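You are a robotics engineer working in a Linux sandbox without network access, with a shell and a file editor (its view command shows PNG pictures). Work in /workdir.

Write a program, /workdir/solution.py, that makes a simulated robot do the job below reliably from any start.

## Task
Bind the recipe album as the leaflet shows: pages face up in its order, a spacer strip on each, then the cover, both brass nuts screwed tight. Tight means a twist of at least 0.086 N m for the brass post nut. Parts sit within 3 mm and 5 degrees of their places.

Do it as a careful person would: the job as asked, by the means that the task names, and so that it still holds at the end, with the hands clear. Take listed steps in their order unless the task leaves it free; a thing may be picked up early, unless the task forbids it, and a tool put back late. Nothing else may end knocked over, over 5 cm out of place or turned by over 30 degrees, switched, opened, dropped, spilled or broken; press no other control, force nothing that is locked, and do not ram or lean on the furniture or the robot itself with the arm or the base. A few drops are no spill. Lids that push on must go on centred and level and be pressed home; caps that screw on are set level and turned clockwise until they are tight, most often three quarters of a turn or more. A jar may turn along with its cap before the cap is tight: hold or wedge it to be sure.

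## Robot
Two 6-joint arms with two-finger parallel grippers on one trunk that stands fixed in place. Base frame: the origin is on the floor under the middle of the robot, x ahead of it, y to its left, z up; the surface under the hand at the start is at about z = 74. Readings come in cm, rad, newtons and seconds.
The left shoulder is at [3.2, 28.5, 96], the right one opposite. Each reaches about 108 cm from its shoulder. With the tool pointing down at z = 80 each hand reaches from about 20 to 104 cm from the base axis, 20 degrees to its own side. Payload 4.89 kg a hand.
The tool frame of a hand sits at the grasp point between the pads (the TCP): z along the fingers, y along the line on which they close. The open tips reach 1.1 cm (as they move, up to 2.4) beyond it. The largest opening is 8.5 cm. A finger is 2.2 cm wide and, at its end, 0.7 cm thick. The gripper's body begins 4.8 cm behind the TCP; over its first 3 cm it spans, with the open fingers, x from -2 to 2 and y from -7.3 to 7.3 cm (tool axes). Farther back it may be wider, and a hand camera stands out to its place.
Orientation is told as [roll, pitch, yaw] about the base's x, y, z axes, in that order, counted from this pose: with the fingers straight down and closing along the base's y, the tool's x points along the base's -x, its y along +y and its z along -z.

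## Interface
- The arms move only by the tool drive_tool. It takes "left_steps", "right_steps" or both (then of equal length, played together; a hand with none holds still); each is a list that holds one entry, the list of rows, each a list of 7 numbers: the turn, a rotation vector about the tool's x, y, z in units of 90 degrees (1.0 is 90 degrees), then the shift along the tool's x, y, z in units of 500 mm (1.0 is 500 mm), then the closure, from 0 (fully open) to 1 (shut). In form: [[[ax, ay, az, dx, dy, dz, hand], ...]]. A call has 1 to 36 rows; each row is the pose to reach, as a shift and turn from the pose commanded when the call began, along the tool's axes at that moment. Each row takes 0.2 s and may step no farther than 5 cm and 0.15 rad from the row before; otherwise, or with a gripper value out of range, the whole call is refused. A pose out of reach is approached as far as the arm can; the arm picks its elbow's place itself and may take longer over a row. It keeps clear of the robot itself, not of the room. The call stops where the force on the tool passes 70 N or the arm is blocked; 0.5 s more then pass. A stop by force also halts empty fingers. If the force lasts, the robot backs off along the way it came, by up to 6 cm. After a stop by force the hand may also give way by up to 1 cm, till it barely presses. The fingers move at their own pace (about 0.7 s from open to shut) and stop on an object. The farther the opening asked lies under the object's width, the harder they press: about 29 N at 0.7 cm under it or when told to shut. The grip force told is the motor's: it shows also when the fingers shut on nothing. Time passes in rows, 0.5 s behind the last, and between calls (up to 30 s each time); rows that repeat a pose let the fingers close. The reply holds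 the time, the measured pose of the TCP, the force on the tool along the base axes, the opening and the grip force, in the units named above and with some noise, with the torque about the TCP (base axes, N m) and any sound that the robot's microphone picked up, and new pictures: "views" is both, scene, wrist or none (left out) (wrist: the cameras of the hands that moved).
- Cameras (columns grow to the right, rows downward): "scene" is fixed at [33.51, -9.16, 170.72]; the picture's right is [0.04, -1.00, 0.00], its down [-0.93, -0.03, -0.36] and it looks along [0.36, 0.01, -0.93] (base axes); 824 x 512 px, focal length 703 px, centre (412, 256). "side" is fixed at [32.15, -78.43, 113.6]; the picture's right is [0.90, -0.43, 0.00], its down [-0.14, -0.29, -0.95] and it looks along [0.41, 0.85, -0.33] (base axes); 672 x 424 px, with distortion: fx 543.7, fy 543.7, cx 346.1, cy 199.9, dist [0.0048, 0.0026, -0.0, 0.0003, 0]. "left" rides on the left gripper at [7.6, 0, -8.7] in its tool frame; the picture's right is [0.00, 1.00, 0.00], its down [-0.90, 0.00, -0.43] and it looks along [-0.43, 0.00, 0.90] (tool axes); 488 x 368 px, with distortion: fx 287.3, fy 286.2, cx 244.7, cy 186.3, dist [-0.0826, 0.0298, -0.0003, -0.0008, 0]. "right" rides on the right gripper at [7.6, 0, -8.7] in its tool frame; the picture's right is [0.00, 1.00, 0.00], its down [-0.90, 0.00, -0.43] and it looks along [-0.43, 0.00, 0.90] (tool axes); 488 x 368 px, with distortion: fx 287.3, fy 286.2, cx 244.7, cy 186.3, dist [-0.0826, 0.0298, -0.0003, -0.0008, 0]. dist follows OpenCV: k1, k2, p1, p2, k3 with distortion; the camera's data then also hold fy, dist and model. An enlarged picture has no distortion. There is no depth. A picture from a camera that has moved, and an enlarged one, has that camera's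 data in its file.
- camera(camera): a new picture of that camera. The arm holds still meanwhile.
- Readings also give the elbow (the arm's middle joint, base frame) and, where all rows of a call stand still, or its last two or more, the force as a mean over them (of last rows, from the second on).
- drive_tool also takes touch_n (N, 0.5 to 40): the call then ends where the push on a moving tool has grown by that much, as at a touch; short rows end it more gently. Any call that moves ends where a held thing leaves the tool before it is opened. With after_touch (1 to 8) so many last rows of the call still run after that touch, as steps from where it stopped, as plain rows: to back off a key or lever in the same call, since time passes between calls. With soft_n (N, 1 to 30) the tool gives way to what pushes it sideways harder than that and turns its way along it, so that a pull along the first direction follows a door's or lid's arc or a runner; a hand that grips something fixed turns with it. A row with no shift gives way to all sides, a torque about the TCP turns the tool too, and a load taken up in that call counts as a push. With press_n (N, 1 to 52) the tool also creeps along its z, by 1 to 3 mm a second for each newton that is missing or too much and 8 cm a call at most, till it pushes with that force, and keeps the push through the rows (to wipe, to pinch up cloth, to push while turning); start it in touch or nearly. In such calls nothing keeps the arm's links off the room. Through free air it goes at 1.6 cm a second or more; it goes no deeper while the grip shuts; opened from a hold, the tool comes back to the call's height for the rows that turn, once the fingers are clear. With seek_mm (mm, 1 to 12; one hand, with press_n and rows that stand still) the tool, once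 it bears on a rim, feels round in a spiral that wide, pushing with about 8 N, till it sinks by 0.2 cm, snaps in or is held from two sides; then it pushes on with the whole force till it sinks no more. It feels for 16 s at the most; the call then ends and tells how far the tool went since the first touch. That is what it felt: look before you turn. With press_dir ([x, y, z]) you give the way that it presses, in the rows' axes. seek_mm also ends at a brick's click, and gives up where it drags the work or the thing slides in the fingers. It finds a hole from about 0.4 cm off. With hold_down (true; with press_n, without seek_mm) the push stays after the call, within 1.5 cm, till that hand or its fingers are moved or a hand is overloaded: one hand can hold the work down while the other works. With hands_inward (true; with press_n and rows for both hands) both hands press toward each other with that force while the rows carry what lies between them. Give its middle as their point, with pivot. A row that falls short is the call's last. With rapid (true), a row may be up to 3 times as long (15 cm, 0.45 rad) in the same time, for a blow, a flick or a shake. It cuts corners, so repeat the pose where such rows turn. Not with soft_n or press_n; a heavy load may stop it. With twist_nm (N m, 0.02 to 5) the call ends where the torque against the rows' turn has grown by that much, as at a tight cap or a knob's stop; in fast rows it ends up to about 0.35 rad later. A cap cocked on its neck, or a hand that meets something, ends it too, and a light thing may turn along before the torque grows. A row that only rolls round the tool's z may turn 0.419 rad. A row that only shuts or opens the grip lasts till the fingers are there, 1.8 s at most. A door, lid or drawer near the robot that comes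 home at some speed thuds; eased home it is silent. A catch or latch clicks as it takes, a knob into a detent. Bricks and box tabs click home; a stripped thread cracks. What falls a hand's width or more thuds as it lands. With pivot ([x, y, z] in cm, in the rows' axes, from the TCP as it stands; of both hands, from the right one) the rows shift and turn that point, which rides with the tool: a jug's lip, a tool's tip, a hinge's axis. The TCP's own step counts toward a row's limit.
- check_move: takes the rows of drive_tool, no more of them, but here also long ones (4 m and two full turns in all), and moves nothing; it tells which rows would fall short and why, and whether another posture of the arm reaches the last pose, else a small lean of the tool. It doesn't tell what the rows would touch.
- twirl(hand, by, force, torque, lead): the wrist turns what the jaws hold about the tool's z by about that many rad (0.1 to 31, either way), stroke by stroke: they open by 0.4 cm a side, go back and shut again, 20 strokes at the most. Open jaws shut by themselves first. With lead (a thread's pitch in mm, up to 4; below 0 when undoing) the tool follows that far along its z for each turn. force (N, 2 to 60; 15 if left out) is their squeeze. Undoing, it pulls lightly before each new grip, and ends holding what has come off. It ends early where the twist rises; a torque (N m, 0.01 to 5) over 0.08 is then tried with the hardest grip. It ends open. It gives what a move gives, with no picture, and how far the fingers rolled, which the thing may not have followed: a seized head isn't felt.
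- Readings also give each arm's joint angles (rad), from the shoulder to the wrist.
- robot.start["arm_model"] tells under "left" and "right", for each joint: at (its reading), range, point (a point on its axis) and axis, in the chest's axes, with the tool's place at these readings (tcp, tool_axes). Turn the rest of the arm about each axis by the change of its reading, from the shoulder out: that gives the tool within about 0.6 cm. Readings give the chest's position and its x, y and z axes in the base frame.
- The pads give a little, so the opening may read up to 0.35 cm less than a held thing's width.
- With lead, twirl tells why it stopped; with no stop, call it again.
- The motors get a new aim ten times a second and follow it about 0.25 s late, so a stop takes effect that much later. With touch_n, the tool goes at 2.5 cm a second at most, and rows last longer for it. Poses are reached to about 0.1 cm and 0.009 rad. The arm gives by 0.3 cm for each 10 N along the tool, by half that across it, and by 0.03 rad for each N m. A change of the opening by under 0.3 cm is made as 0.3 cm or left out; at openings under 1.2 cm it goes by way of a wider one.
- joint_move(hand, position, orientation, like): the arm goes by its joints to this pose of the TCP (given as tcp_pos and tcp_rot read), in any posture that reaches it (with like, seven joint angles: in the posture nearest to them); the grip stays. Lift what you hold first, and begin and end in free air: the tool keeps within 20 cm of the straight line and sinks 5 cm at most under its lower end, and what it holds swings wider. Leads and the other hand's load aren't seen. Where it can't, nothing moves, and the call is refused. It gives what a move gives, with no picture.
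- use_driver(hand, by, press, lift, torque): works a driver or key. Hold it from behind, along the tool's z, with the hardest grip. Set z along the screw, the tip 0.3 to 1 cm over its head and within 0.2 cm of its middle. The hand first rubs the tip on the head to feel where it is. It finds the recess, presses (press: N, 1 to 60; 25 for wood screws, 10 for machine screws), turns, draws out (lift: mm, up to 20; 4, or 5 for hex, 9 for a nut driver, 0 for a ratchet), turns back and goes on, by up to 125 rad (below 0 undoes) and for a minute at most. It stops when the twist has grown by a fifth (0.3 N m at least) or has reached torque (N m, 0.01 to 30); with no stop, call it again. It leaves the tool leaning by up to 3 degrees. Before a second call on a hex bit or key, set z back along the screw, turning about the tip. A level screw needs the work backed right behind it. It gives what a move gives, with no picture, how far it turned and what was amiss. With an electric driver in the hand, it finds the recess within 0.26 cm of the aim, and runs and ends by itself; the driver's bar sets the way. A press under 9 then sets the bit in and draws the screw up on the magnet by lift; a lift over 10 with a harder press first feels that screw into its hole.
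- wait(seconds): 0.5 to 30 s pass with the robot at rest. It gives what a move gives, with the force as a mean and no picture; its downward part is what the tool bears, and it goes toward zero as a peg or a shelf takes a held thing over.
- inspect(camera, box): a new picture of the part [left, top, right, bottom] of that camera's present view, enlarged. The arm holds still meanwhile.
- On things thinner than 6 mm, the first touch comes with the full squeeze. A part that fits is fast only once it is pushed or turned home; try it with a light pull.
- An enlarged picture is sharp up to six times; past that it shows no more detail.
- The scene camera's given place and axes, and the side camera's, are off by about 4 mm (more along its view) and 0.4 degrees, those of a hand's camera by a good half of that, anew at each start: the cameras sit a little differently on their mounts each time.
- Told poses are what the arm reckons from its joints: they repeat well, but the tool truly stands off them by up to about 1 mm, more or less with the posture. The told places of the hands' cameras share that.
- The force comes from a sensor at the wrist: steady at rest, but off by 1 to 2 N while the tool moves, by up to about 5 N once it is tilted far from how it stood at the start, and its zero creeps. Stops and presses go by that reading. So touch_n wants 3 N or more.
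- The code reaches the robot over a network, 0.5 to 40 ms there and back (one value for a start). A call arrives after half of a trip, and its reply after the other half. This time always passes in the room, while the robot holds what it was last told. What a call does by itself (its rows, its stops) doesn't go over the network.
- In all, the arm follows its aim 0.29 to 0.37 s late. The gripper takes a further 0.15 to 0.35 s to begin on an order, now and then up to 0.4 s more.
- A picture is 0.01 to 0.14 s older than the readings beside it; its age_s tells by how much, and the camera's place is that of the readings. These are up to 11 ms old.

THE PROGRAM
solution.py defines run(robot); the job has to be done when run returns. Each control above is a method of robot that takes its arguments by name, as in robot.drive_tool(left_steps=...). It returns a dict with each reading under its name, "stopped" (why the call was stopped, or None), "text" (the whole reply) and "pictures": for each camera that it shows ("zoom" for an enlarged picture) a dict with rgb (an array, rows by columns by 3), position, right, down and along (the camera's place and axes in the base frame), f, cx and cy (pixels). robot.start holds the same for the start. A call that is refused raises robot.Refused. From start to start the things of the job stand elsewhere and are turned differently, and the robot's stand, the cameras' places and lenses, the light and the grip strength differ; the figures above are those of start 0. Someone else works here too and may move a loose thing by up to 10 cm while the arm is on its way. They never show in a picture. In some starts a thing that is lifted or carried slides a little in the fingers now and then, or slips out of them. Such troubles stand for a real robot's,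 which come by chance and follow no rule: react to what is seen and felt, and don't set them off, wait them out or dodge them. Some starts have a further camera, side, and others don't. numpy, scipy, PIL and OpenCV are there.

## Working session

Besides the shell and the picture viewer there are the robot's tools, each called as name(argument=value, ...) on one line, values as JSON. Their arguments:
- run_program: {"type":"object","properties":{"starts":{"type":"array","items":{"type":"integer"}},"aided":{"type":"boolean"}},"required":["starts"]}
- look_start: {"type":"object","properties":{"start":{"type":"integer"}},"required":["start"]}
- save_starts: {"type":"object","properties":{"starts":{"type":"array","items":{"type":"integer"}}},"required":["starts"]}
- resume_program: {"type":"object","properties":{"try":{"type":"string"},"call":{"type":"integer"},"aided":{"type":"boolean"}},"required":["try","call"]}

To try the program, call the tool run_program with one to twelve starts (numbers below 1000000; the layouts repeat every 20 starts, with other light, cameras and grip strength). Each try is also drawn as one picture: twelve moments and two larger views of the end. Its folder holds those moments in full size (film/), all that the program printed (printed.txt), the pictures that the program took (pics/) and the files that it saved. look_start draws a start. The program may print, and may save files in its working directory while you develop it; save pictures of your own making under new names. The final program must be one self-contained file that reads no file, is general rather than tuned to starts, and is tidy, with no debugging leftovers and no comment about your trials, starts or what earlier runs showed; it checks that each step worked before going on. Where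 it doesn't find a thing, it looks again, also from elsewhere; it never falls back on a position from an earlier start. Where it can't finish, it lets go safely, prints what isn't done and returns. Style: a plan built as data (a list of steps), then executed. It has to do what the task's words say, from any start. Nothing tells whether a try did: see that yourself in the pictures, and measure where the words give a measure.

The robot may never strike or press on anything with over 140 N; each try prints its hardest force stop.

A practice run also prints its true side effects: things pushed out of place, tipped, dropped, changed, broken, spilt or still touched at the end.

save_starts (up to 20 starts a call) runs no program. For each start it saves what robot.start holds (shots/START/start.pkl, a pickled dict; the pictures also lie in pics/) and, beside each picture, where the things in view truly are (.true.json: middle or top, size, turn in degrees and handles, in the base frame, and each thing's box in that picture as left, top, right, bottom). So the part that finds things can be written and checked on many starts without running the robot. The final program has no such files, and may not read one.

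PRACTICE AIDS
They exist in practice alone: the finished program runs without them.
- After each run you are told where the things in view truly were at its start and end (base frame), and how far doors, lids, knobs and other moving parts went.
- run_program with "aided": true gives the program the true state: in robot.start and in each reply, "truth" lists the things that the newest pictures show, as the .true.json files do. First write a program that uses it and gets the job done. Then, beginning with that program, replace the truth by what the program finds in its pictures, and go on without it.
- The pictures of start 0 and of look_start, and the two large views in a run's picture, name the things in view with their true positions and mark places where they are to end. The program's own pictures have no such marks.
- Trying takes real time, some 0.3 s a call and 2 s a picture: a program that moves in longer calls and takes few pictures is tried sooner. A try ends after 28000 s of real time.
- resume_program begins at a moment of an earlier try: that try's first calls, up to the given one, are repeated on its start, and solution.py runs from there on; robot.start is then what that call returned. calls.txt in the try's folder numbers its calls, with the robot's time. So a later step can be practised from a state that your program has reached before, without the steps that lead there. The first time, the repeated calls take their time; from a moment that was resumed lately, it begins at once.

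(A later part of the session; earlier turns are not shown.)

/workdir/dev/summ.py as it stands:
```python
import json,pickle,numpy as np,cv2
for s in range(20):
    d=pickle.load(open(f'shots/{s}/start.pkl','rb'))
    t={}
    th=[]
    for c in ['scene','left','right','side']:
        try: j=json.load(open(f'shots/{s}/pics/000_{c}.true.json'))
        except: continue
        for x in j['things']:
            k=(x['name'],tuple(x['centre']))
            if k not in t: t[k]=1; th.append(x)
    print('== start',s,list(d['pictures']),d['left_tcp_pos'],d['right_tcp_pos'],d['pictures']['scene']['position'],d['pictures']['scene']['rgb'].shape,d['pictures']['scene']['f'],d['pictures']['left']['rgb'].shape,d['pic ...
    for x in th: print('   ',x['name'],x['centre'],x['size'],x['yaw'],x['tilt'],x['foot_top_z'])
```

```bash
cd /workdir; python3 dev/summ.py | grep -E "==|nut|board|leaflet|back"; python3 dev/summ.py | grep -vE "==|nut|board|leaflet|back|page|spacer|title"
```

```text
== start 0 ['scene', 'right', 'left', 'side'] [52.89, 18.6, 105.01] [61.87, -33.83, 109.36] [ 33.51  -9.16 170.72] (512, 824, 3) 703.4 (368, 488, 3) 287.3 [0.01, 0.01, 96.0]
    brass post nut [75.0, -14.4, 75.6] [1.6, 1.6, 1.1] 31.0 0 [75.1, 76.2]
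    brass post nut [76.9, -3.2, 75.6] [1.6, 1.6, 1.1] 61.0 0 [75.1, 76.2]
    album back cover [69.0, -4.0, 77.9] [15.0, 5.4, 3.3] -90.0 0 [76.3, 79.6]
    grey project board [68.0, -4.0, 75.5] [66.0, 30.0, 3.0] -90.0 0 [74.0, 77.0]
== start 1 ['scene', 'right', 'left', 'side'] [56.11, 29.4, 110.34] [53.84, -15.29, 108.51] [ 36.11   3.55 173.91] (512, 824, 3) 703.4 (368, 488, 3) 287.3 [0.0, 0.01, 96.0]
    brass post nut [71.1, -6.7, 75.6] [1.6, 1.6, 1.1] -76.0 0 [75.1, 76.2]
    brass post nut [63.8, -5.1, 75.6] [1.6, 1.6, 1.1] 149.0 0 [75.1, 76.2]
    album back cover [64.0, 6.0, 77.9] [15.0, 5.4, 3.3] -90.0 0 [76.3, 79.6]
    grey project board [63.0, 6.0, 75.5] [66.0, 30.0, 3.0] -90.0 0 [74.0, 77.0]
== start 2 ['scene', 'right', 'left', 'side'] [54.4, 13.52, 109.61] [54.55, -33.14, 102.0] [ 74.28  -7.05 174.7 ] (512, 824, 3) 646.1 (368, 488, 3) 287.3 [-0.01, -0.0, 95.99]
    brass post nut [71.3, 2.0, 75.6] [1.6, 1.6, 1.1] -8.0 0 [75.1, 76.2]
    brass post nut [80.6, 1.7, 74.5] [1.6, 1.6, 1.1] -114.0 180 [74.0, 75.1]
    album back cover [64.0, -9.0, 77.9] [15.0, 5.4, 3.3] -90.0 0 [76.3, 79.6]
    grey project board [63.0, -9.0, 75.5] [66.0, 30.0, 3.0] -90.0 0 [74.0, 77.0]
== start 3 ['scene', 'right', 'left', 'side'] [49.7, 25.94, 106.83] [50.97, -23.32, 108.32] [ 40.77   3.39 174.77] (512, 824, 3) 703.4 (368, 488, 3) 287.3 [0.0, -0.02, 96.0]
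    brass post nut [70.0, 10.0, 75.6] [1.6, 1.6, 1.1] -175.0 0 [75.1, 76.2]
    brass post nut [63.4, -12.1, 75.6] [1.6, 1.6, 1.1] 66.0 0 [75.1, 76.2]
    album back cover [64.0, 1.0, 77.9] [15.0, 5.4, 3.3] -90.0 0 [76.3, 79.6]
    grey project board [63.0, 1.0, 75.5] [66.0, 30.0, 3.0] -90.0 0 [74.0, 77.0]
== start 4 ['scene', 'right', 'left', 'side'] [58.26, 32.78, 104.84] [62.81, -20.01, 105.15] [ 33.56   7.78 172.16] (512, 824, 3) 697.4 (368, 488, 3) 287.3 [-0.0, -0.0, 95.99]
    brass post nut [63.1, -9.4, 75.6] [1.6, 1.6, 1.1] 180.0 0 [75.1, 76.2]
    brass post nut [79.7, 9.2, 74.8] [1.6, 1.6, 1.1] 93.0 90 [73.6, 75.9]
    album back cover [64.0, 1.0, 77.9] [15.0, 5.4, 3.3] -90.0 0 [76.3, 79.6]
    grey project board [63.0, 1.0, 75.5] [66.0, 30.0, 3.0] -90.0 0 [74.0, 77.0]
    album leaflet [92.2, 0.3, 87.3] [42.0, 19.3, 26.5] -90.0 0 [74.0, 100.5]
== start 5 ['scene', 'right', 'left', 'side'] [69.24, 37.25, 105.23] [63.37, -20.06, 102.69] [ 40.47  19.64 174.66] (512, 824, 3) 576.3 (368, 488, 3) 287.3 [-0.01, -0.0, 96.01]
    brass post nut [75.5, -6.8, 75.6] [1.6, 1.6, 1.1] -91.0 0 [75.1, 76.2]
    brass post nut [79.7, 0.0, 74.5] [1.6, 1.6, 1.1] -130.0 0 [74.0, 75.1]
    album back cover [64.0, 1.0, 77.9] [15.0, 5.4, 3.3] -90.0 0 [76.3, 79.6]
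    grey project board [63.0, 1.0, 75.5] [66.0, 30.0, 3.0] -90.0 0 [74.0, 77.0]
    album leaflet [92.0, 1.0, 87.3] [42.0, 19.3, 26.5] -90.0 0 [74.0, 100.5]
== start 6 ['scene', 'right', 'left', 'side'] [59.52, 31.83, 106.93] [67.04, -26.7, 104.5] [ 35.29 -14.35 171.99] (512, 824, 3) 577.0 (368, 488, 3) 287.3 [0.0, 0.02, 96.02]
    brass post nut [69.2, 2.7, 75.6] [1.6, 1.6, 1.1] 91.0 0 [75.1, 76.2]
    brass post nut [75.3, -5.6, 75.6] [1.6, 1.6, 1.1] 87.0 0 [75.1, 76.2]
    album back cover [64.0, 1.0, 77.9] [15.0, 5.4, 3.3] -90.0 0 [76.3, 79.6]
    grey project board [63.0, 1.0, 75.5] [66.0, 30.0, 3.0] -90.0 0 [74.0, 77.0]
    album leaflet [90.6, -0.8, 87.3] [42.0, 19.3, 26.5] -87.0 0 [74.0, 100.5]
== start 7 ['scene', 'right', 'left', 'side'] [66.66, 26.78, 102.35] [57.36, -16.59, 104.83] [ 42.77   1.72 175.19] (512, 824, 3) 703.4 (368, 488, 3) 287.3 [-0.01, -0.01, 95.98]
    brass post nut [60.5, 14.2, 75.6] [1.6, 1.6, 1.1] -87.0 0 [75.1, 76.2]
    brass post nut [75.5, 3.3, 75.6] [1.6, 1.6, 1.1] -14.0 0 [75.1, 76.2]
    album back cover [64.0, 1.0, 77.9] [15.0, 5.4, 3.3] -90.0 0 [76.3, 79.6]
    grey project board [63.0, 1.0, 75.5] [66.0, 30.0, 3.0] -90.0 0 [74.0, 77.0]
    album leaflet [91.6, -9.5, 87.3] [42.0, 19.3, 26.5] -90.0 0 [74.0, 100.5]
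== start 8 ['scene', 'right', 'left', 'side'] [65.87, 39.45, 107.91] [53.86, -15.63, 108.26] [ 47.06  12.02 174.98] (512, 824, 3) 680.3 (368, 488, 3) 287.3 [-0.0, -0.01, 96.0]
    brass post nut [69.6, 22.7, 75.6] [1.6, 1.6, 1.1] 94.0 0 [75.1, 76.2]
    brass post nut [81.1, 8.8, 74.5] [1.6, 1.6, 1.1] 128.0 180 [74.0, 75.1]
    album back cover [64.0, 11.0, 77.9] [15.0, 5.4, 3.3] -90.0 0 [76.3, 79.6]
    grey project board [63.0, 11.0, 75.5] [66.0, 30.0, 3.0] -90.0 0 [74.0, 77.0]
== start 9 ['scene', 'right', 'left', 'side'] [56.07, 28.53, 103.2] [53.37, -17.1, 109.14] [ 35.39   6.81 173.22] (512, 824, 3) 651.0 (368, 488, 3) 287.3 [-0.0, -0.0, 96.0]
    brass post nut [76.6, 11.5, 75.6] [1.6, 1.6, 1.1] 89.0 0 [75.1, 76.2]
    brass post nut [62.4, 11.8, 75.6] [1.6, 1.6, 1.1] 13.0 0 [75.1, 76.2]
    album back cover [64.0, 1.0, 77.9] [15.0, 5.4, 3.3] -90.0 0 [76.3, 79.6]
    grey project board [63.0, 1.0, 75.5] [66.0, 30.0, 3.0] -90.0 0 [74.0, 77.0]
== start 10 ['scene', 'right', 'left', 'side'] [59.67, 26.82, 107.18] [54.43, -13.31, 110.17] [ 68.35   6.69 176.83] (512, 824, 3) 678.7 (368, 488, 3) 287.3 [0.01, 0.01, 95.99]
    brass post nut [77.4, -11.8, 75.6] [1.6, 1.6, 1.1] 167.0 0 [75.1, 76.2]
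    brass post nut [78.6, 10.7, 75.6] [1.6, 1.6, 1.1] -44.0 0 [75.1, 76.2]
    album back cover [69.0, 1.0, 77.9] [15.0, 5.4, 3.3] -90.0 0 [76.3, 79.6]
    grey project board [68.0, 1.0, 75.5] [66.0, 30.0, 3.0] -90.0 0 [74.0, 77.0]
== start 11 ['scene', 'right', 'left', 'side'] [56.96, 32.0, 105.01] [67.68, -18.85, 101.88] [ 34.16  -0.33 172.2 ] (512, 824, 3) 661.0 (368, 488, 3) 287.3 [-0.0, -0.01, 95.99]
    brass post nut [79.2, 17.6, 74.5] [1.6, 1.6, 1.1] -30.0 0 [74.0, 75.1]
    brass post nut [65.1, -9.6, 75.6] [1.6, 1.6, 1.1] -135.0 0 [75.1, 76.2]
    album back cover [64.0, 1.0, 77.9] [15.0, 5.4, 3.3] -90.0 0 [76.3, 79.6]
    grey project board [63.0, 1.0, 75.5] [66.0, 30.0, 3.0] -90.0 0 [74.0, 77.0]
    album leaflet [92.0, 1.0, 87.3] [42.0, 19.3, 26.5] -90.0 0 [74.0, 100.5]
== start 12 ['scene', 'right', 'left', 'side'] [64.39, 28.6, 103.94] [54.03, -14.88, 104.57] [ 37.96  11.49 170.19] (512, 824, 3) 703.4 (368, 488, 3) 287.3 [0.02, -0.01, 95.99]
    brass post nut [87.3, -11.0, 75.6] [1.6, 1.6, 1.1] -58.0 0 [75.1, 76.2]
    brass post nut [81.6, -7.8, 75.6] [1.6, 1.6, 1.1] 78.0 0 [75.1, 76.2]
    album back cover [74.0, 1.0, 77.9] [15.0, 5.4, 3.3] -90.0 0 [76.3, 79.6]
    grey project board [73.0, 1.0, 75.5] [66.0, 30.0, 3.0] -90.0 0 [74.0, 77.0]
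== start 13 ['scene', 'right', 'left', 'side'] [62.48, 25.36, 103.79] [58.92, -21.57, 101.97] [ 74.92   4.22 175.39] (512, 824, 3) 626.3 (368, 488, 3) 287.3 [0.0, -0.02, 96.0]
    brass post nut [60.7, 11.3, 75.6] [1.6, 1.6, 1.1] -39.0 0 [75.1, 76.2]
    brass post nut [74.7, -10.3, 75.6] [1.6, 1.6, 1.1] 38.0 0 [75.1, 76.2]
    album back cover [64.0, 1.0, 77.9] [15.0, 5.4, 3.3] -90.0 0 [76.3, 79.6]
    grey project board [63.0, 1.0, 75.5] [66.0, 30.0, 3.0] -90.0 0 [74.0, 77.0]
    album leaflet [91.7, 5.6, 87.3] [42.0, 19.3, 26.5] -89.0 0 [74.0, 100.5]
== start 14 ['scene', 'right', 'left', 'side'] [64.17, 33.75, 101.3] [64.7, -26.9, 106.72] [ 42.44  -1.67 175.02] (512, 824, 3) 703.4 (368, 488, 3) 287.3 [0.01, 0.01, 96.0]
    brass post nut [71.9, 12.0, 75.6] [1.6, 1.6, 1.1] 50.0 0 [75.1, 76.2]
    brass post nut [75.4, -0.8, 75.6] [1.6, 1.6, 1.1] -80.0 0 [75.1, 76.2]
    album back cover [69.0, 1.0, 77.9] [15.0, 5.4, 3.3] -90.0 0 [76.3, 79.6]
    grey project board [68.0, 1.0, 75.5] [66.0, 30.0, 3.0] -90.0 0 [74.0, 77.0]
    album leaflet [95.6, 10.2, 87.3] [42.0, 19.3, 26.5] -91.0 0 [74.0, 100.5]
== start 15 ['scene', 'right', 'left', 'side'] [63.49, 39.51, 107.59] [60.81, -27.7, 105.43] [ 35.04  25.35 173.2 ] (512, 824, 3) 573.5 (368, 488, 3) 287.3 [0.01, 0.0, 96.01]
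    brass post nut [79.6, 13.5, 74.8] [1.6, 1.6, 1.1] -99.0 90 [73.8, 75.8]
    brass post nut [69.6, 2.8, 75.6] [1.6, 1.6, 1.1] -6.0 0 [75.1, 76.2]
    album back cover [64.0, 1.0, 77.9] [15.0, 5.4, 3.3] -90.0 0 [76.3, 79.6]
    grey project board [63.0, 1.0, 75.5] [66.0, 30.0, 3.0] -90.0 0 [74.0, 77.0]
    album leaflet [91.9, -7.8, 87.3] [42.0, 19.3, 26.5] -92.0 0 [74.0, 100.5]
== start 16 ['scene', 'right', 'left', 'side'] [64.08, 41.59, 101.12] [54.63, -12.53, 101.6] [ 40.6   22.08 171.79] (512, 824, 3) 615.7 (368, 488, 3) 287.3 [-0.0, -0.01, 95.99]
    brass post nut [81.3, 7.6, 75.6] [1.6, 1.6, 1.1] 89.0 0 [75.1, 76.2]
    brass post nut [89.5, -1.1, 74.5] [1.6, 1.6, 1.1] 46.0 0 [74.0, 75.1]
    album back cover [74.0, 6.0, 77.9] [15.0, 5.4, 3.3] -90.0 0 [76.3, 79.6]
    grey project board [73.0, 6.0, 75.5] [66.0, 30.0, 3.0] -90.0 0 [74.0, 77.0]
== start 17 ['scene', 'right', 'left', 'side'] [53.67, 34.96, 100.24] [53.85, -15.59, 105.02] [ 34.86  -1.9  170.07] (512, 824, 3) 654.8 (368, 488, 3) 287.3 [-0.0, 0.0, 96.0]
    brass post nut [84.5, -3.2, 74.5] [1.6, 1.6, 1.1] -48.0 0 [74.0, 75.1]
    brass post nut [80.4, -7.1, 75.6] [1.6, 1.6, 1.1] -37.0 0 [75.1, 76.2]
    album back cover [69.0, 6.0, 77.9] [15.0, 5.4, 3.3] -90.0 0 [76.3, 79.6]
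    grey project board [68.0, 6.0, 75.5] [66.0, 30.0, 3.0] -90.0 0 [74.0, 77.0]
== start 18 ['scene', 'right', 'left', 'side'] [65.06, 27.34, 100.28] [55.97, -27.58, 108.52] [ 51.9  -11.52 174.26] (512, 824, 3) 592.7 (368, 488, 3) 287.3 [-0.0, -0.01, 95.99]
    brass post nut [90.9, 12.9, 74.8] [1.6, 1.6, 1.1] -10.0 154 [73.9, 75.7]
    brass post nut [87.8, -9.9, 75.6] [1.6, 1.6, 1.1] -172.0 0 [75.1, 76.2]
    album back cover [74.0, -4.0, 77.9] [15.0, 5.4, 3.3] -90.0 0 [76.3, 79.6]
    grey project board [73.0, -4.0, 75.5] [66.0, 30.0, 3.0] -90.0 0 [74.0, 77.0]
== start 19 ['scene', 'right', 'left', 'side'] [51.79, 34.89, 102.29] [53.69, -16.32, 102.77] [ 77.63   6.64 175.57] (512, 824, 3) 633.8 (368, 488, 3) 287.3 [0.0, -0.03, 96.0]
    brass post nut [91.8, 30.1, 74.8] [1.6, 1.6, 1.1] 48.0 90 [73.6, 75.9]
    brass post nut [81.5, 1.9, 75.6] [1.6, 1.6, 1.1] 150.0 0 [75.1, 76.2]
    album back cover [74.0, 11.0, 77.9] [15.0, 5.4, 3.3] -90.0 0 [76.3, 79.6]
    grey project board [73.0, 11.0, 75.5] [66.0, 30.0, 3.0] -90.0 0 [74.0, 77.0]
```

View /workdir/dev/m0.png

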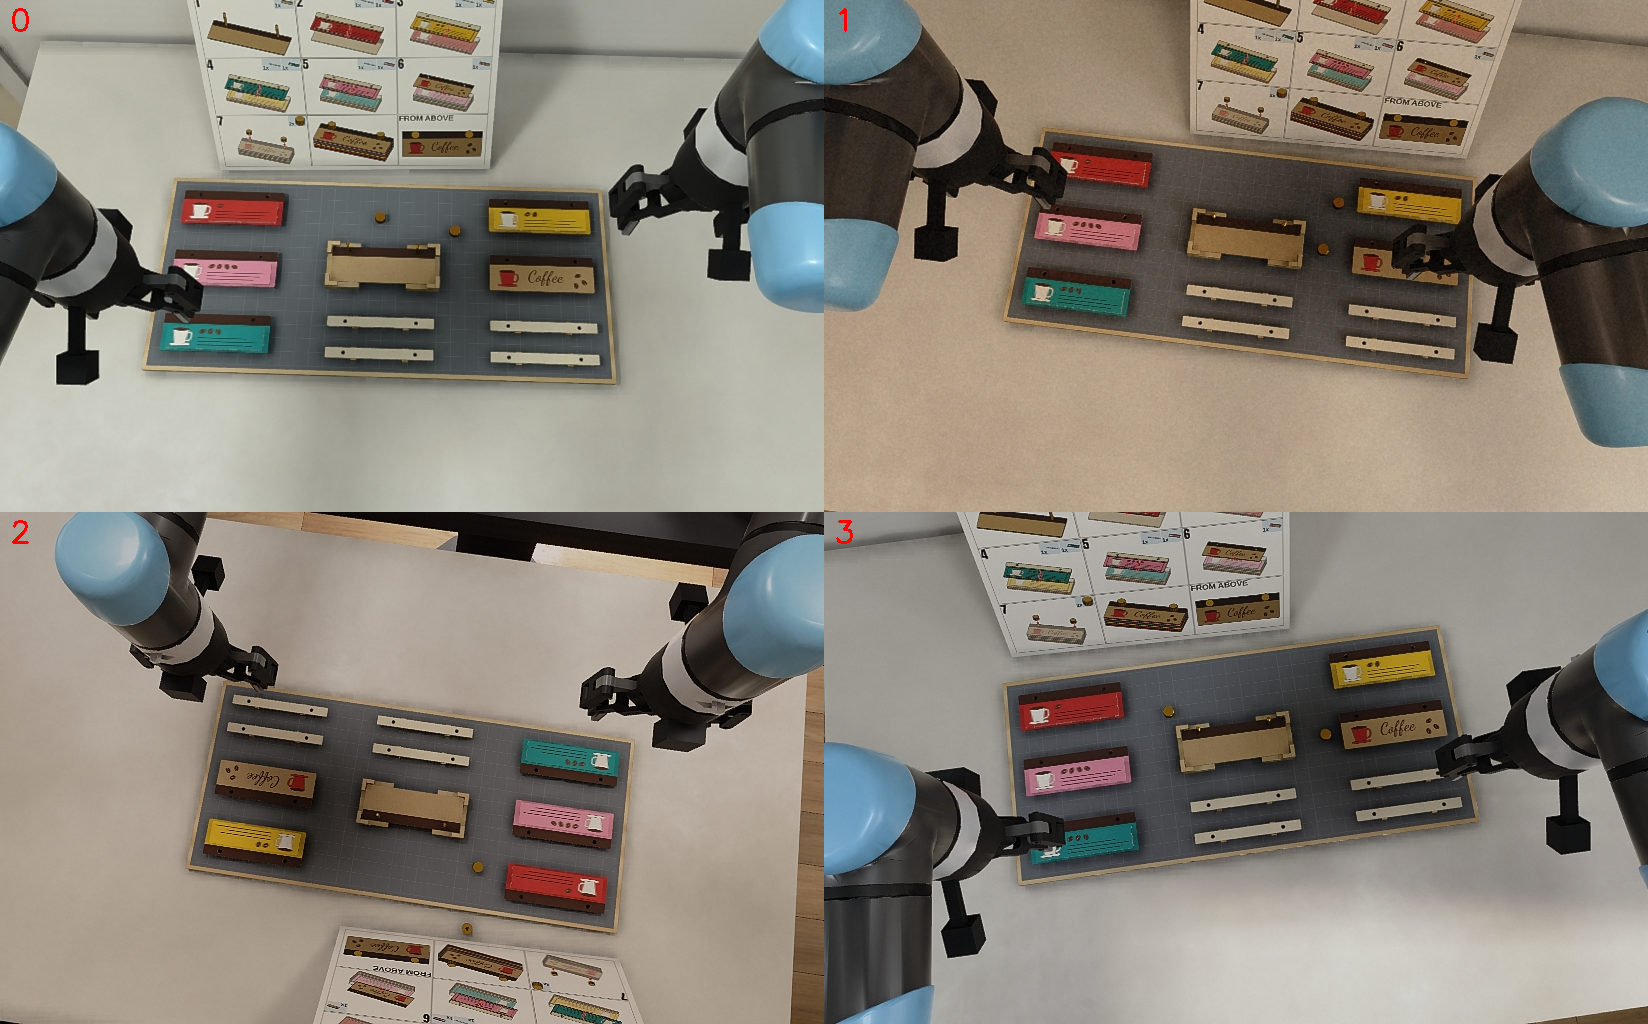

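View /workdir/dev/m4.png

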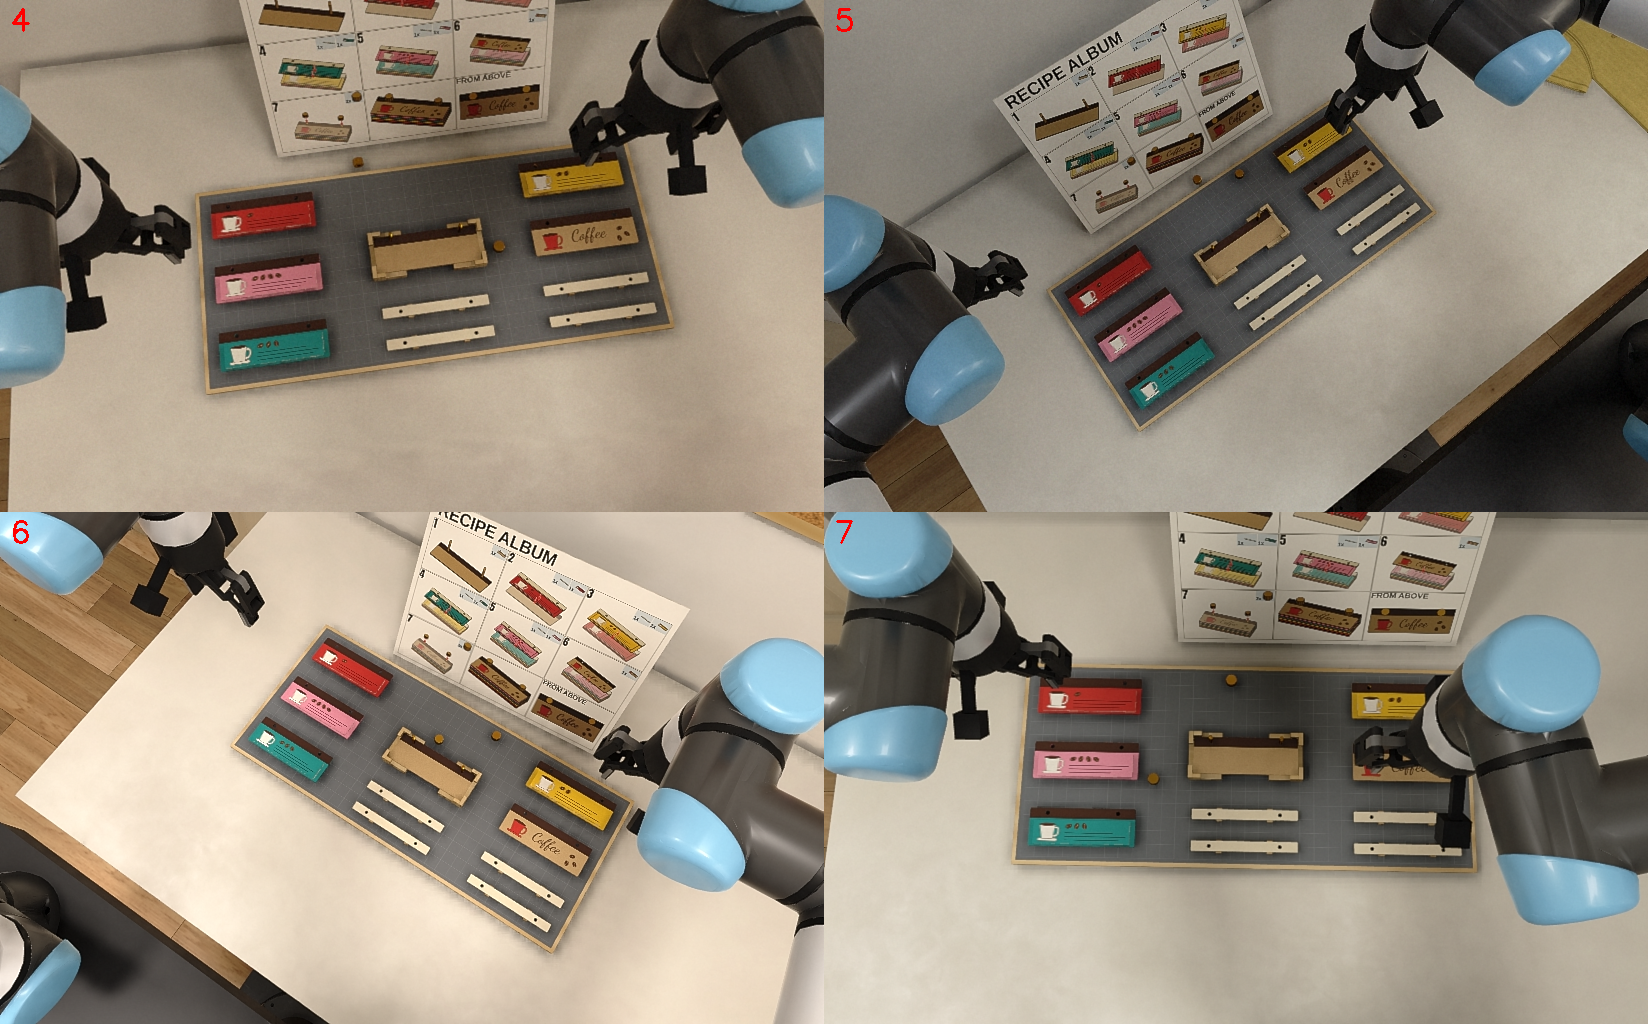

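View /workdir/dev/m8.png

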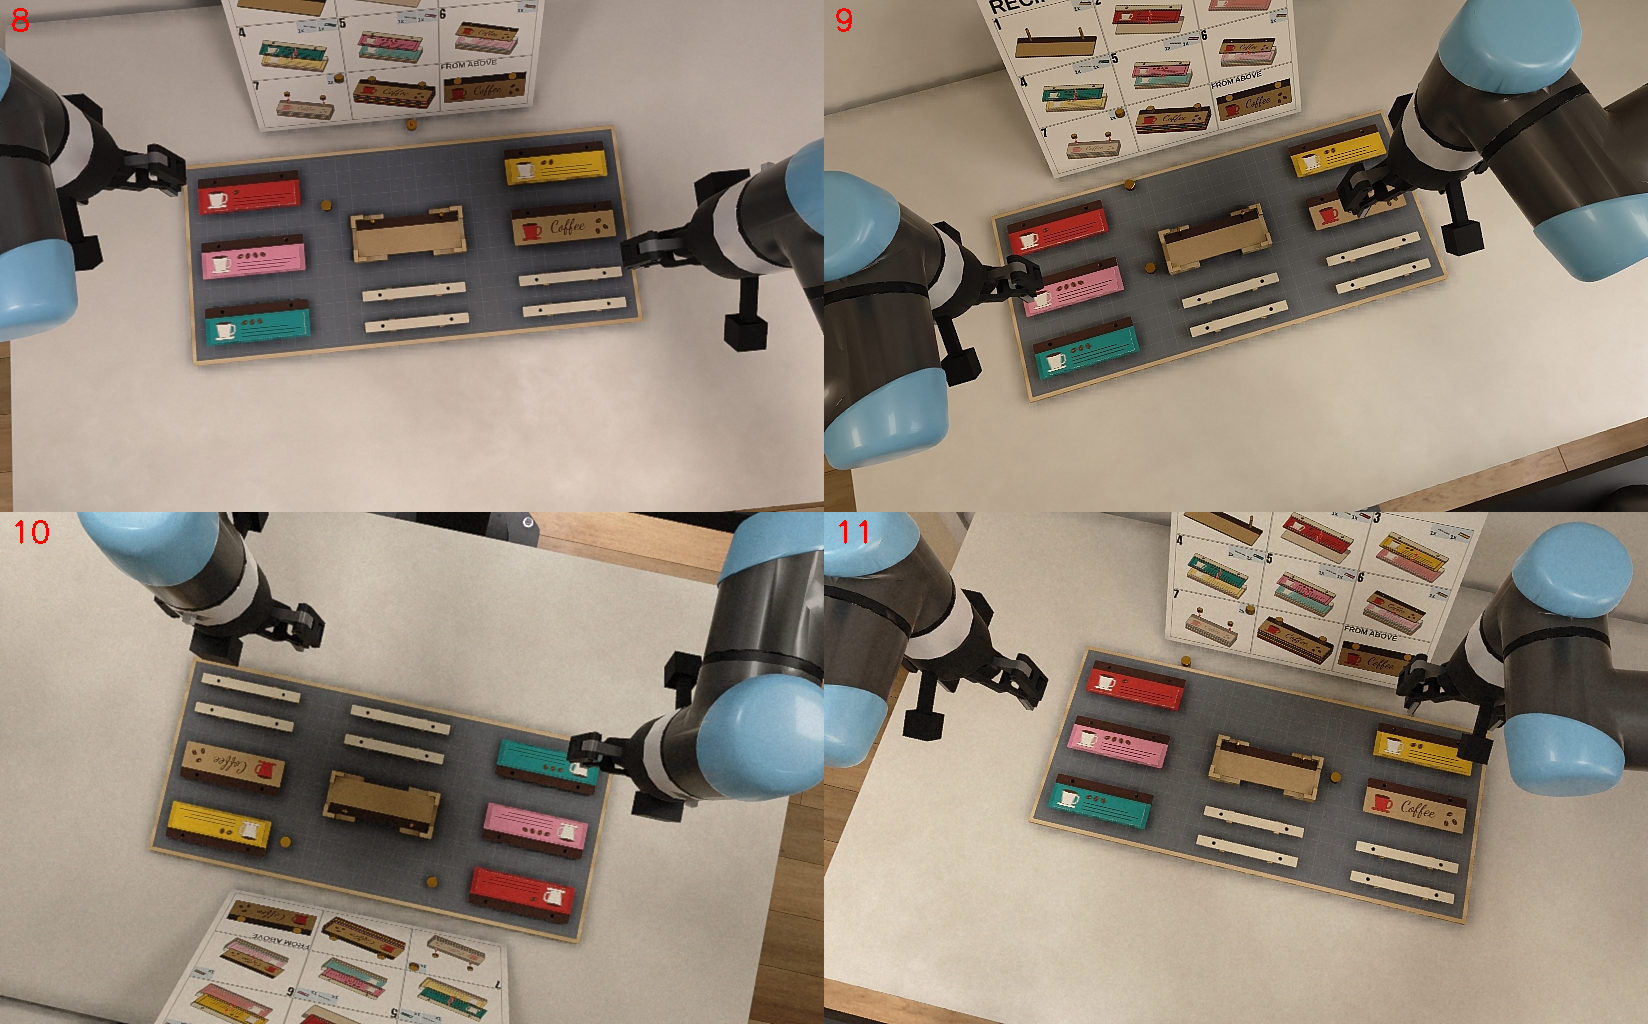

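View /workdir/dev/m12.png

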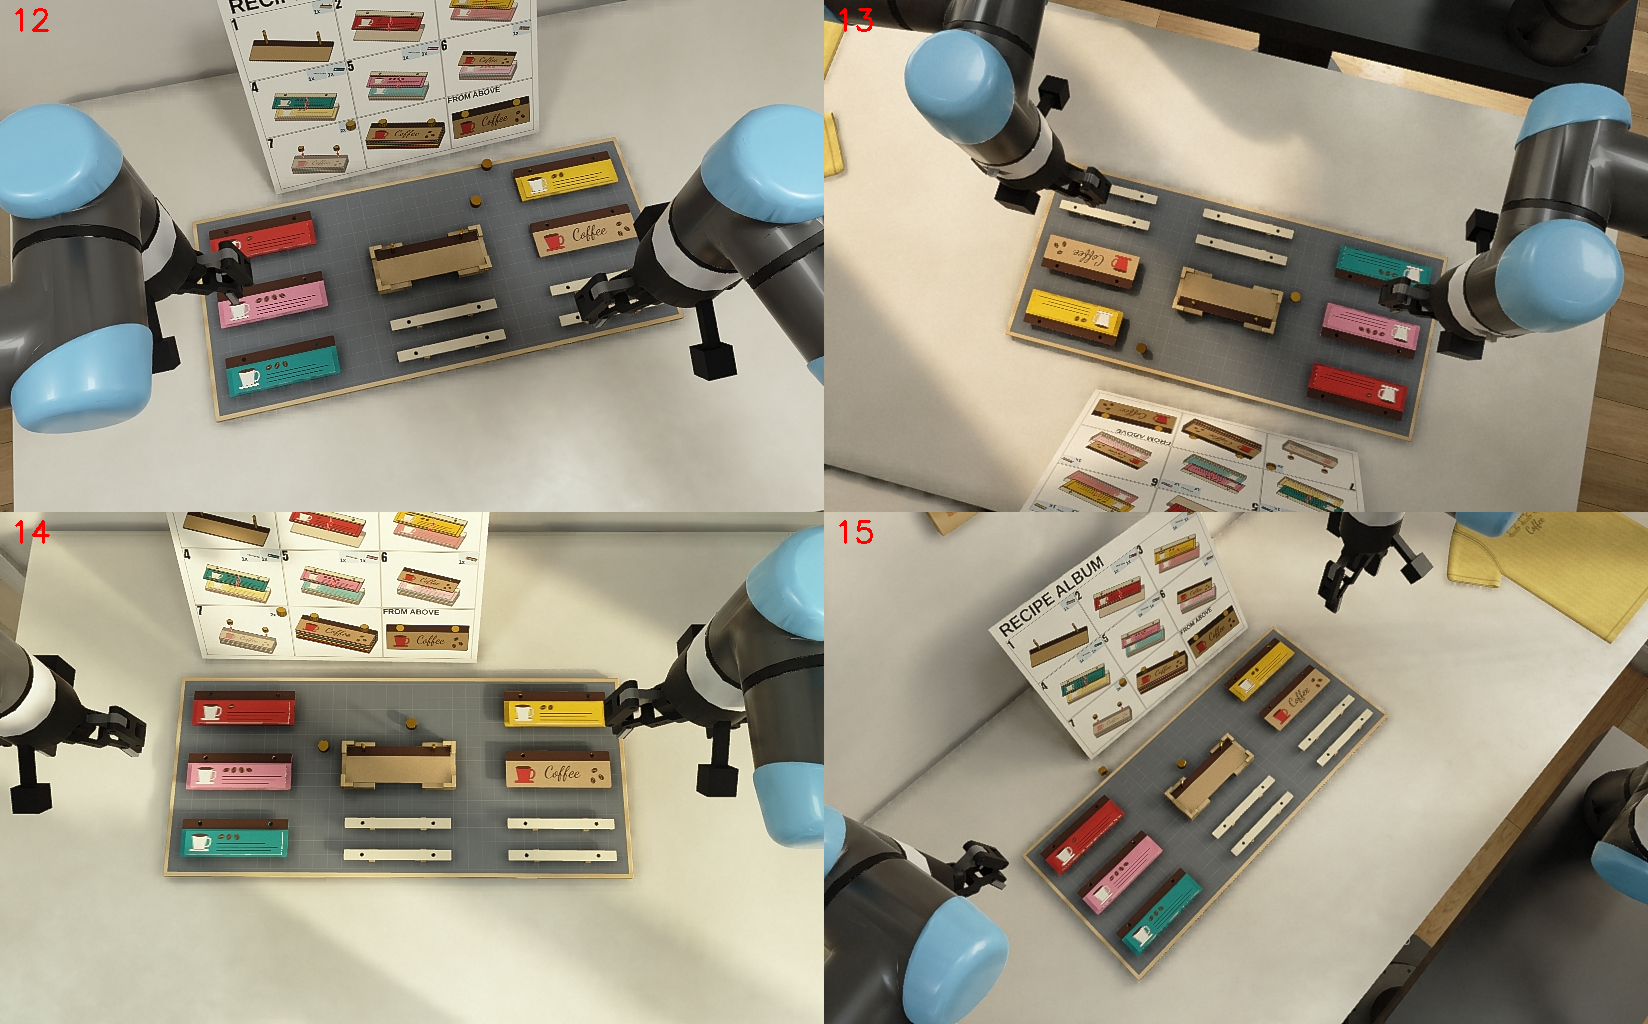

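View /workdir/dev/m16.png

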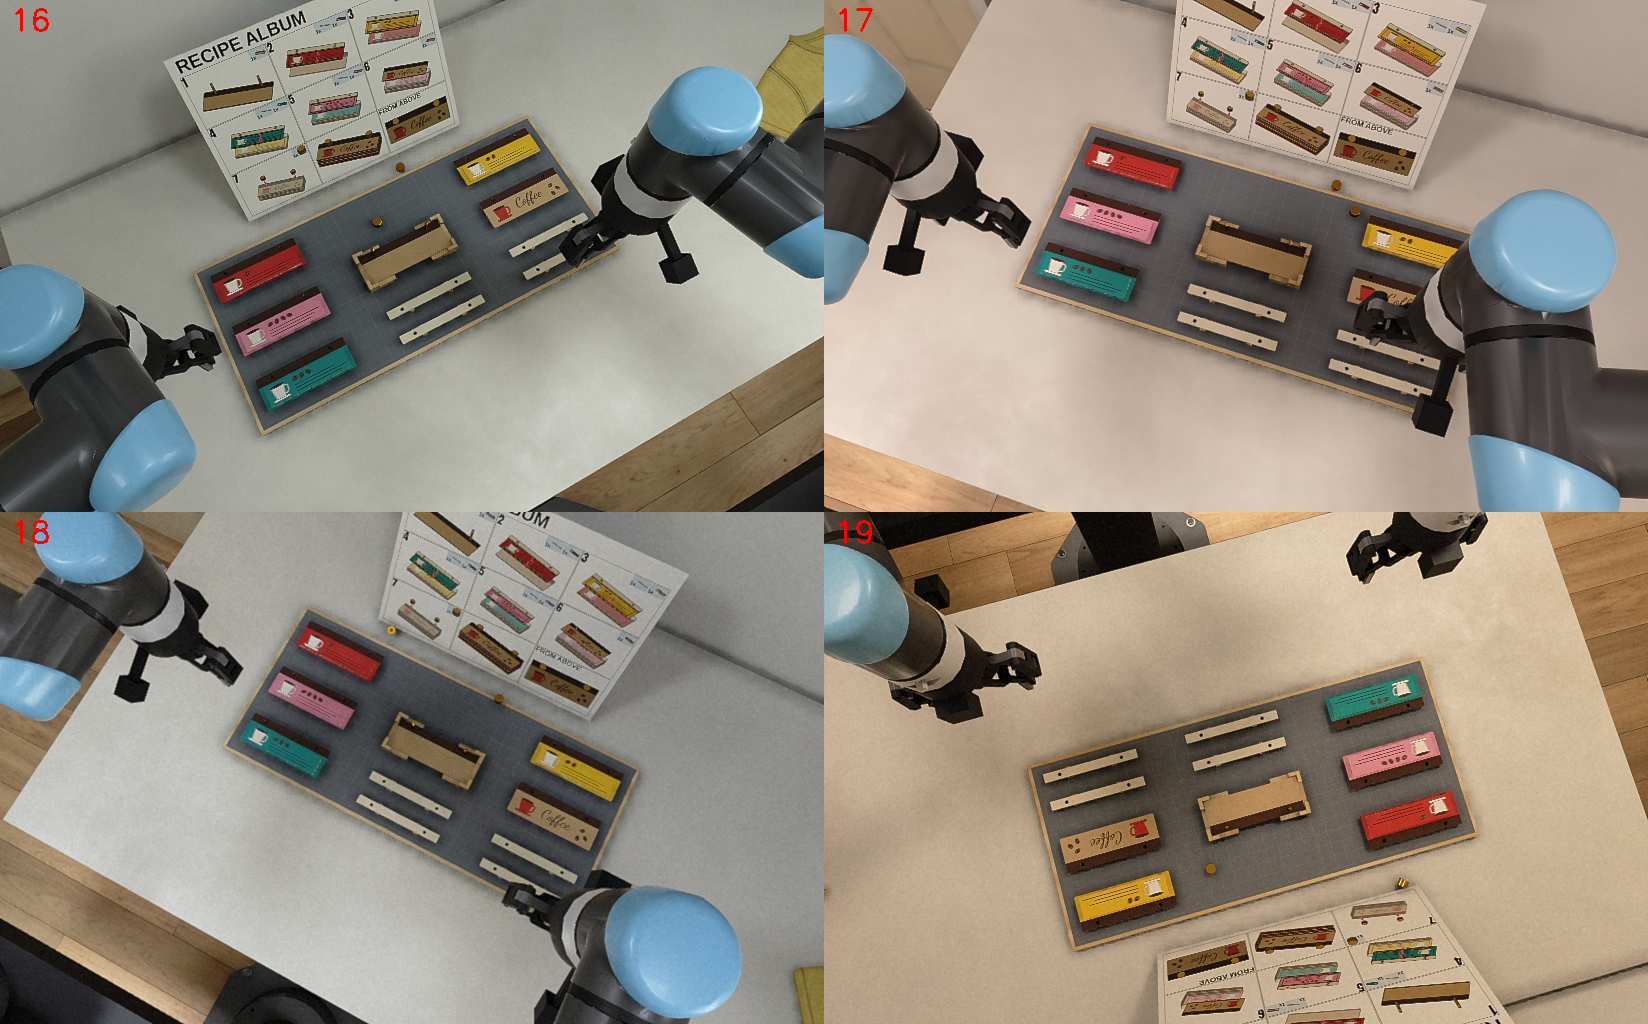

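```bash
cd /workdir; cat > dev/lib0.py <<'E'
import numpy as np, cv2, pickle, time
from scipy.spatial.transform import Rotation as Rot
R0=np.diag([-1.,1.,-1.])
def rpy2R(r): return Rot.from_euler('xyz',r).as_matrix()@R0
def R2rpy(R): return Rot.from_matrix(R@R0.T).as_euler('xyz')
def down(yaw,pitch=0.,roll=0.): return rpy2R([roll,pitch,yaw])
class Bot:
    def __init__(s,robot):
        s.r=robot; s.last=robot.start; s.grip={h:max(0,1-robot.start[h+'_opening']/8.5) for h in ('left','right')}; s.n=0; s.saved={}
    def pos(s,h): return np.array(s.last[h+'_tcp_pos'],float)
    def R(s,h): return rpy2R(s.last[h+'_tcp_rot'])
    def upd(s,rep):
        d=dict(s.last); d.update(rep); s.last=d; return rep
    def show(s,h,tag=''):
        l=s.last; print(tag,h,'t',l['clock'],'p',l[h+'_tcp_pos'],'r',l[h+'_tcp_rot'],'F',l[h+'_contact_force'],'T',l[h+'_wrist_torque'],'op',l[h+'_opening'],'gf',l[h+'_grasp_force'],'stop',l['stopped'])
    def rows(s,h,rows,**kw):
        return s.upd(s.r.drive_tool(**{h+'_steps':[[[float(v) for v in r] for r in rows]]},**kw))
    def move(s,h,p=None,R=None,op=None,step=4.,ang=0.14,hold=0,**kw):
        if op is not None: s.grip[h]=min(1,max(0,1-op/8.5))
        p=s.pos(h) if p is None else np.array(p,float); R=s.R(h) if R is None else R
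        while True:
            p0,Ra=s.pos(h),s.R(h)
            d=Ra.T@(p-p0); w=Rot.from_matrix(Ra.T@R).as_rotvec()
            n=max(1,int(np.ceil(max(np.linalg.norm(d)/step,np.linalg.norm(w)/ang))))
            m=min(n,36-hold)
            rows=[list(w*(i/n)/(np.pi/2))+list(d*(i/n)/50)+[s.grip[h]] for i in range(1,m+1)]
            rows+=[rows[-1]]*hold
            rep=s.rows(h,rows,**kw)
            if m==n or rep['stopped']: return rep
    def jaws(s,h,op,n=2):
        s.grip[h]=min(1,max(0,1-op/8.5))
        return s.rows(h,[[0]*6+[s.grip[h]]]*n)
    def cam(s,c,name=None):
        rep=s.r.camera(camera=c); s.upd(rep); p=rep['pictures'][c]; s.keep(name,p,rep); return p
    def zoom(s,c,box,name=None):
        rep=s.r.inspect(camera=c,box=[int(b) for b in box]); s.upd(rep); p=rep['pictures']['zoom']; s.keep(name,p,rep); return p
    def keep(s,name,p,rep):
        if name:
            pickle.dump(dict(pic=p,read={k:v for k,v in s.last.items() if k not in('pictures','arm_model')}),open(f'{name}.pkl','wb'))
def proj(pic,P):
    P=np.atleast_2d(P)-pic['position']
    z=P@pic['along']; x=P@pic['right']/z; y=P@pic['down']/z
    if 'dist' in pic:
        k1,k2,p1,p2,k3=pic['dist']; r=x*x+y*y; g=1+k1*r+k2*r*r+k3*r**3
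        x,y=x*g+2*p1*x*y+p2*(r+2*x*x),y*g+p1*(r+2*y*y)+2*p2*x*y
    return np.stack([pic['cx']+pic['f']*x,pic['cy']+pic.get('fy',pic['f'])*y],1)
def boxat(pic,P,half):
    u,v=proj(pic,P)[0]; H,W=pic['rgb'].shape[:2]; hh=half*H/W
    u=np.clip(u,half,W-half); v=np.clip(v,hh,H-hh)
    return [u-half,v-hh,u+half,v+hh]
E
cat > dev/e1.py <<'E'
def run(robot):
    b=Bot(robot)
    T={}
    for t in robot.start['truth']:
        print(t)
    st=robot.start['pictures']
    B=np.array([63,1,0.])
    z=b.zoom('side',boxat(st['side'],[92,0,87],130),'leaf')
    print({k:(v if k!='rgb' else v.shape) for k,v in z.items()}); print(b.last['text'])
    b.zoom('side',boxat(st['side'],B+[1,0,77],56),'cradle_side')
    b.zoom('scene',boxat(st['scene'],B+[1,0,77],80),'cradle_scene')
    b.move('left',[55,40,105],down(0)); b.show('left')
    b.move('right',B+[1,0,88],down(np.pi/2)); b.show('right'); print(b.last['text'])
    p=b.cam('right','c1')
    z=b.zoom('right',boxat(p,B+[3,-4.9,78],61),'c1z')
    print({k:(v if k!='rgb' else v.shape) for k,v in z.items()})
    b.move('right',B+[-4,-6,84],down(0,-0.6)); b.show('right')
    p=b.cam('right','c2')
    b.zoom('right',boxat(p,B+[3,-4.9,78],61),'c2z')
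    b.zoom('right',boxat(p,[63.1,-9.4,75.6],41),'c2n')
    b.move('right',B+[-17,-23,83],down(0,-0.6)); b.show('right')
    p=b.cam('right','c3')
    b.zoom('right',boxat(p,B+[-12,-27,76],100),'c3z')
    b.move('right',B+[2,-23,83],down(0,-0.6)); b.show('right')
    p=b.cam('right','c4')
    b.zoom('right',boxat(p,B+[9.7,-19,76],100),'c4z')
    b.move('right',[75,9.2,84],down(0,-0.2)); b.show('right')
    p=b.cam('right','c5')
    b.zoom('right',boxat(p,[79.7,9.2,74.8],41),'c5n')
    b.cam('side','s5'); b.cam('scene','sc5')
E
cat dev/lib0.py dev/e1.py > solution.py
```

```text
(no output)
```

run_program(starts=[4], aided=true)

```text
start 4: the program ran to its end; ended at 14 s after 22 calls; force stops 0; side effects: none; picture: runs/002_start4/film.png
truly, at the start (base frame, cm): red recipe page middle [72.7, 24.0, 76.1], turned -90.0 degrees; spacer strip middle [55.5, 1.0, 76.0], turned -90.0 degrees; yellow recipe page middle [72.7, -22.0, 76.1], turned -90.0 degrees; spacer strip middle [51.0, 1.0, 76.0], turned -90.0 degrees; teal recipe page middle [53.3, 24.0, 76.1], turned -90.0 degrees; spacer strip middle [55.5, -22.0, 76.0], turned -90.0 degrees; pink recipe page middle [63.0, 24.0, 76.1], turned -90.0 degrees; spacer strip middle [51.0, -22.0, 76.0], turned -90.0 degrees; album title cover middle [63.5, -22.0, 76.0], turned -90.0 degrees; brass post nut middle [63.1, -9.4, 75.6], turned 180.0 degrees; brass post nut middle [79.7, 9.2, 74.8], turned 93.0 degrees; album back cover middle [64.0, 1.0, 77.9], turned -90.0 degrees; grey project board middle [63.0, 1.0, 75.5], turned -90.0 degrees; album leaflet middle [92.2, 0.3, 87.3], turned -90.0 degrees
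truly, at the end (base frame, cm): red recipe page middle [72.7, 24.0, 76.1], turned -90.0 degrees; spacer strip middle [55.5, 1.0, 76.0], turned -90.0 degrees; yellow recipe page middle [72.7, -22.0, 76.1], turned -90.0 degrees; spacer strip middle [51.0, 1.0, 76.0], turned -90.0 degrees; teal recipe page middle [53.3, 24.0, 76.1], turned -90.0 degrees; spacer strip middle [55.5, -22.0, 76.0], turned -90.0 degrees; pink recipe page middle [63.0, 24.0, 76.1], turned -90.0 degrees; spacer strip middle [51.0, -22.0, 76.0], turned -90.0 degrees; album title cover middle [63.5, -22.0, 76.0], turned -90.0 degrees; brass post nut middle [63.1, -9.4, 75.6], turned 180.0 degrees; brass post nut middle [79.7, 9.2, 74.8], turned 93.0 degrees; album back cover middle [64.0, 1.0, 77.9], turned -90.0 degrees; grey project board middle [63.0, 1.0, 75.5], turned -90.0 degrees; album leaflet middle [92.2, 0.3, 87.3], turned -90.0 degrees
': 'album back cover', 'centre': [64.0, 1.0, 77.9], 'size': [15.0, 5.4, 3.3], 'yaw': -90.0, 'tilt': 0, 'foot_top_z': [76.3, 79.6]}
{'name': 'grey project board', 'centre': [63.0, 1.0, 75.5], 'size': [66.0, 30.0, 3.0], 'yaw': -90.0, 'tilt': 0, 'foot_top_z': [74.0, 77.0]}
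{'name': 'album leaflet', 'centre': [92.2, 0.3, 87.3], 'size': [42.0, 19.3, 26.5], 'yaw': -90.0, 'tilt': 0, 'foot_top_z': [74.0, 100.5]}
{'position': array([ 21.62, -64.52, 126.71]), 'right': array([ 0.8549, -0.5188,  0.    ]), 'down': array([-0.2553, -0.4207, -0.8706]), 'along': array([ 0.4516,  0.7443, -0.4921]), 'f': 1330.1, 'cx': -18.6, 'cy': 352.4, 'age_s': 0.068, 'rgb': (422, 672, 3)}
2.58 times; it has an f, cx and cy of its own
 left t 1.2 p [54.97, 39.97, 104.94] r [-0.003, -0.002, 0.0] F [0.3, -0.7, -0.6] T [0.11, 0.03, 0.0] op 8.52 gf 0.0 stop None
 right t 4.3 p [63.98, 0.99, 87.96] r [0.003, -0.002, 1.568] F [-0.4, 0.0, 0.2] T [0.02, -0.05, 0.01] op 8.52 gf 0.1 stop None
clock: 4.3
left_tcp_pos: [54.98, 39.96, 104.95]
left_tcp_rot: [0.0, 0.0, 0.0]
left_contact_force: [0.1, -0.7, -0.3]
left_wrist_torque: [0.1, 0.0, 0.0]
left_opening: 8.52
left_grasp_force: 0.1
left_joint angles: [-0.236, -0.021, 0.0, 1.833, 1.812, 1.571, -0.236]
left_elbow: [5.31, 41.11, 138.5]
right_tcp_pos: [63.98, 0.99, 87.96]
right_tcp_rot: [0.003, -0.002, 1.568]
right_contact_force: [-0.4, 0.0, 0.2]
right_wrist_torque: [0.02, -0.05, 0.01]
right_opening: 8.52
right_grasp_force: 0.1
right_joint angles: [0.45, 0.654, 0.0, 1.379, 2.032, 1.567, -1.117]
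right_elbow: [29.0, -30.12, 129.7]
right joints allow a turn about the tool's z of: [4.189, -1.92]
chest position: [-0.0, 0.01, 95.99]
chest axes: [[1.0, 0.0001, 0.0], [-0.0001, 1.0, -0.0001], [0.0, 0.0001, 1.0]]
{'position': array([63.96, -6.52, 96.77]), 'right': array([-1.    ,  0.0046,  0.0036]), 'down': array([0.0057, 0.9024, 0.4307]), 'along': array([-0.0013,  0.4307, -0.9024]), 'f': 1118.1, 'cx': 378.4, 'cy': 545.8, 'age_s': 0.048, 'rgb': (372, 488, 3)}
 right t 7.5 p [59.11, -5.02, 84.06] r [0.0, -0.604, 0.002] F [0.3, 0.6, -0.2] T [-0.04, 0.04, -0.06] op 8.52 gf 0.1 stop None
 right t 9.5 p [45.92, -21.98, 83.04] r [-0.002, -0.6, -0.002] F [0.3, 0.7, -0.6] T [-0.06, 0.02, -0.09] op 8.52 gf 0.1 stop None
 right t 11.6 p [65.08, -21.97, 82.97] r [0.002, -0.6, 0.002] F [-0.3, 0.5, -0.3] T [-0.04, -0.07, -0.06] op 8.52 gf 0.1 stop None
 right t 14.1 p [74.89, 9.21, 83.87] r [-0.002, -0.199, 0.0] F [0.4, 0.2, -0.1] T [-0.02, 0.05, 0.0] op 8.52 gf 0.0 stop None
```

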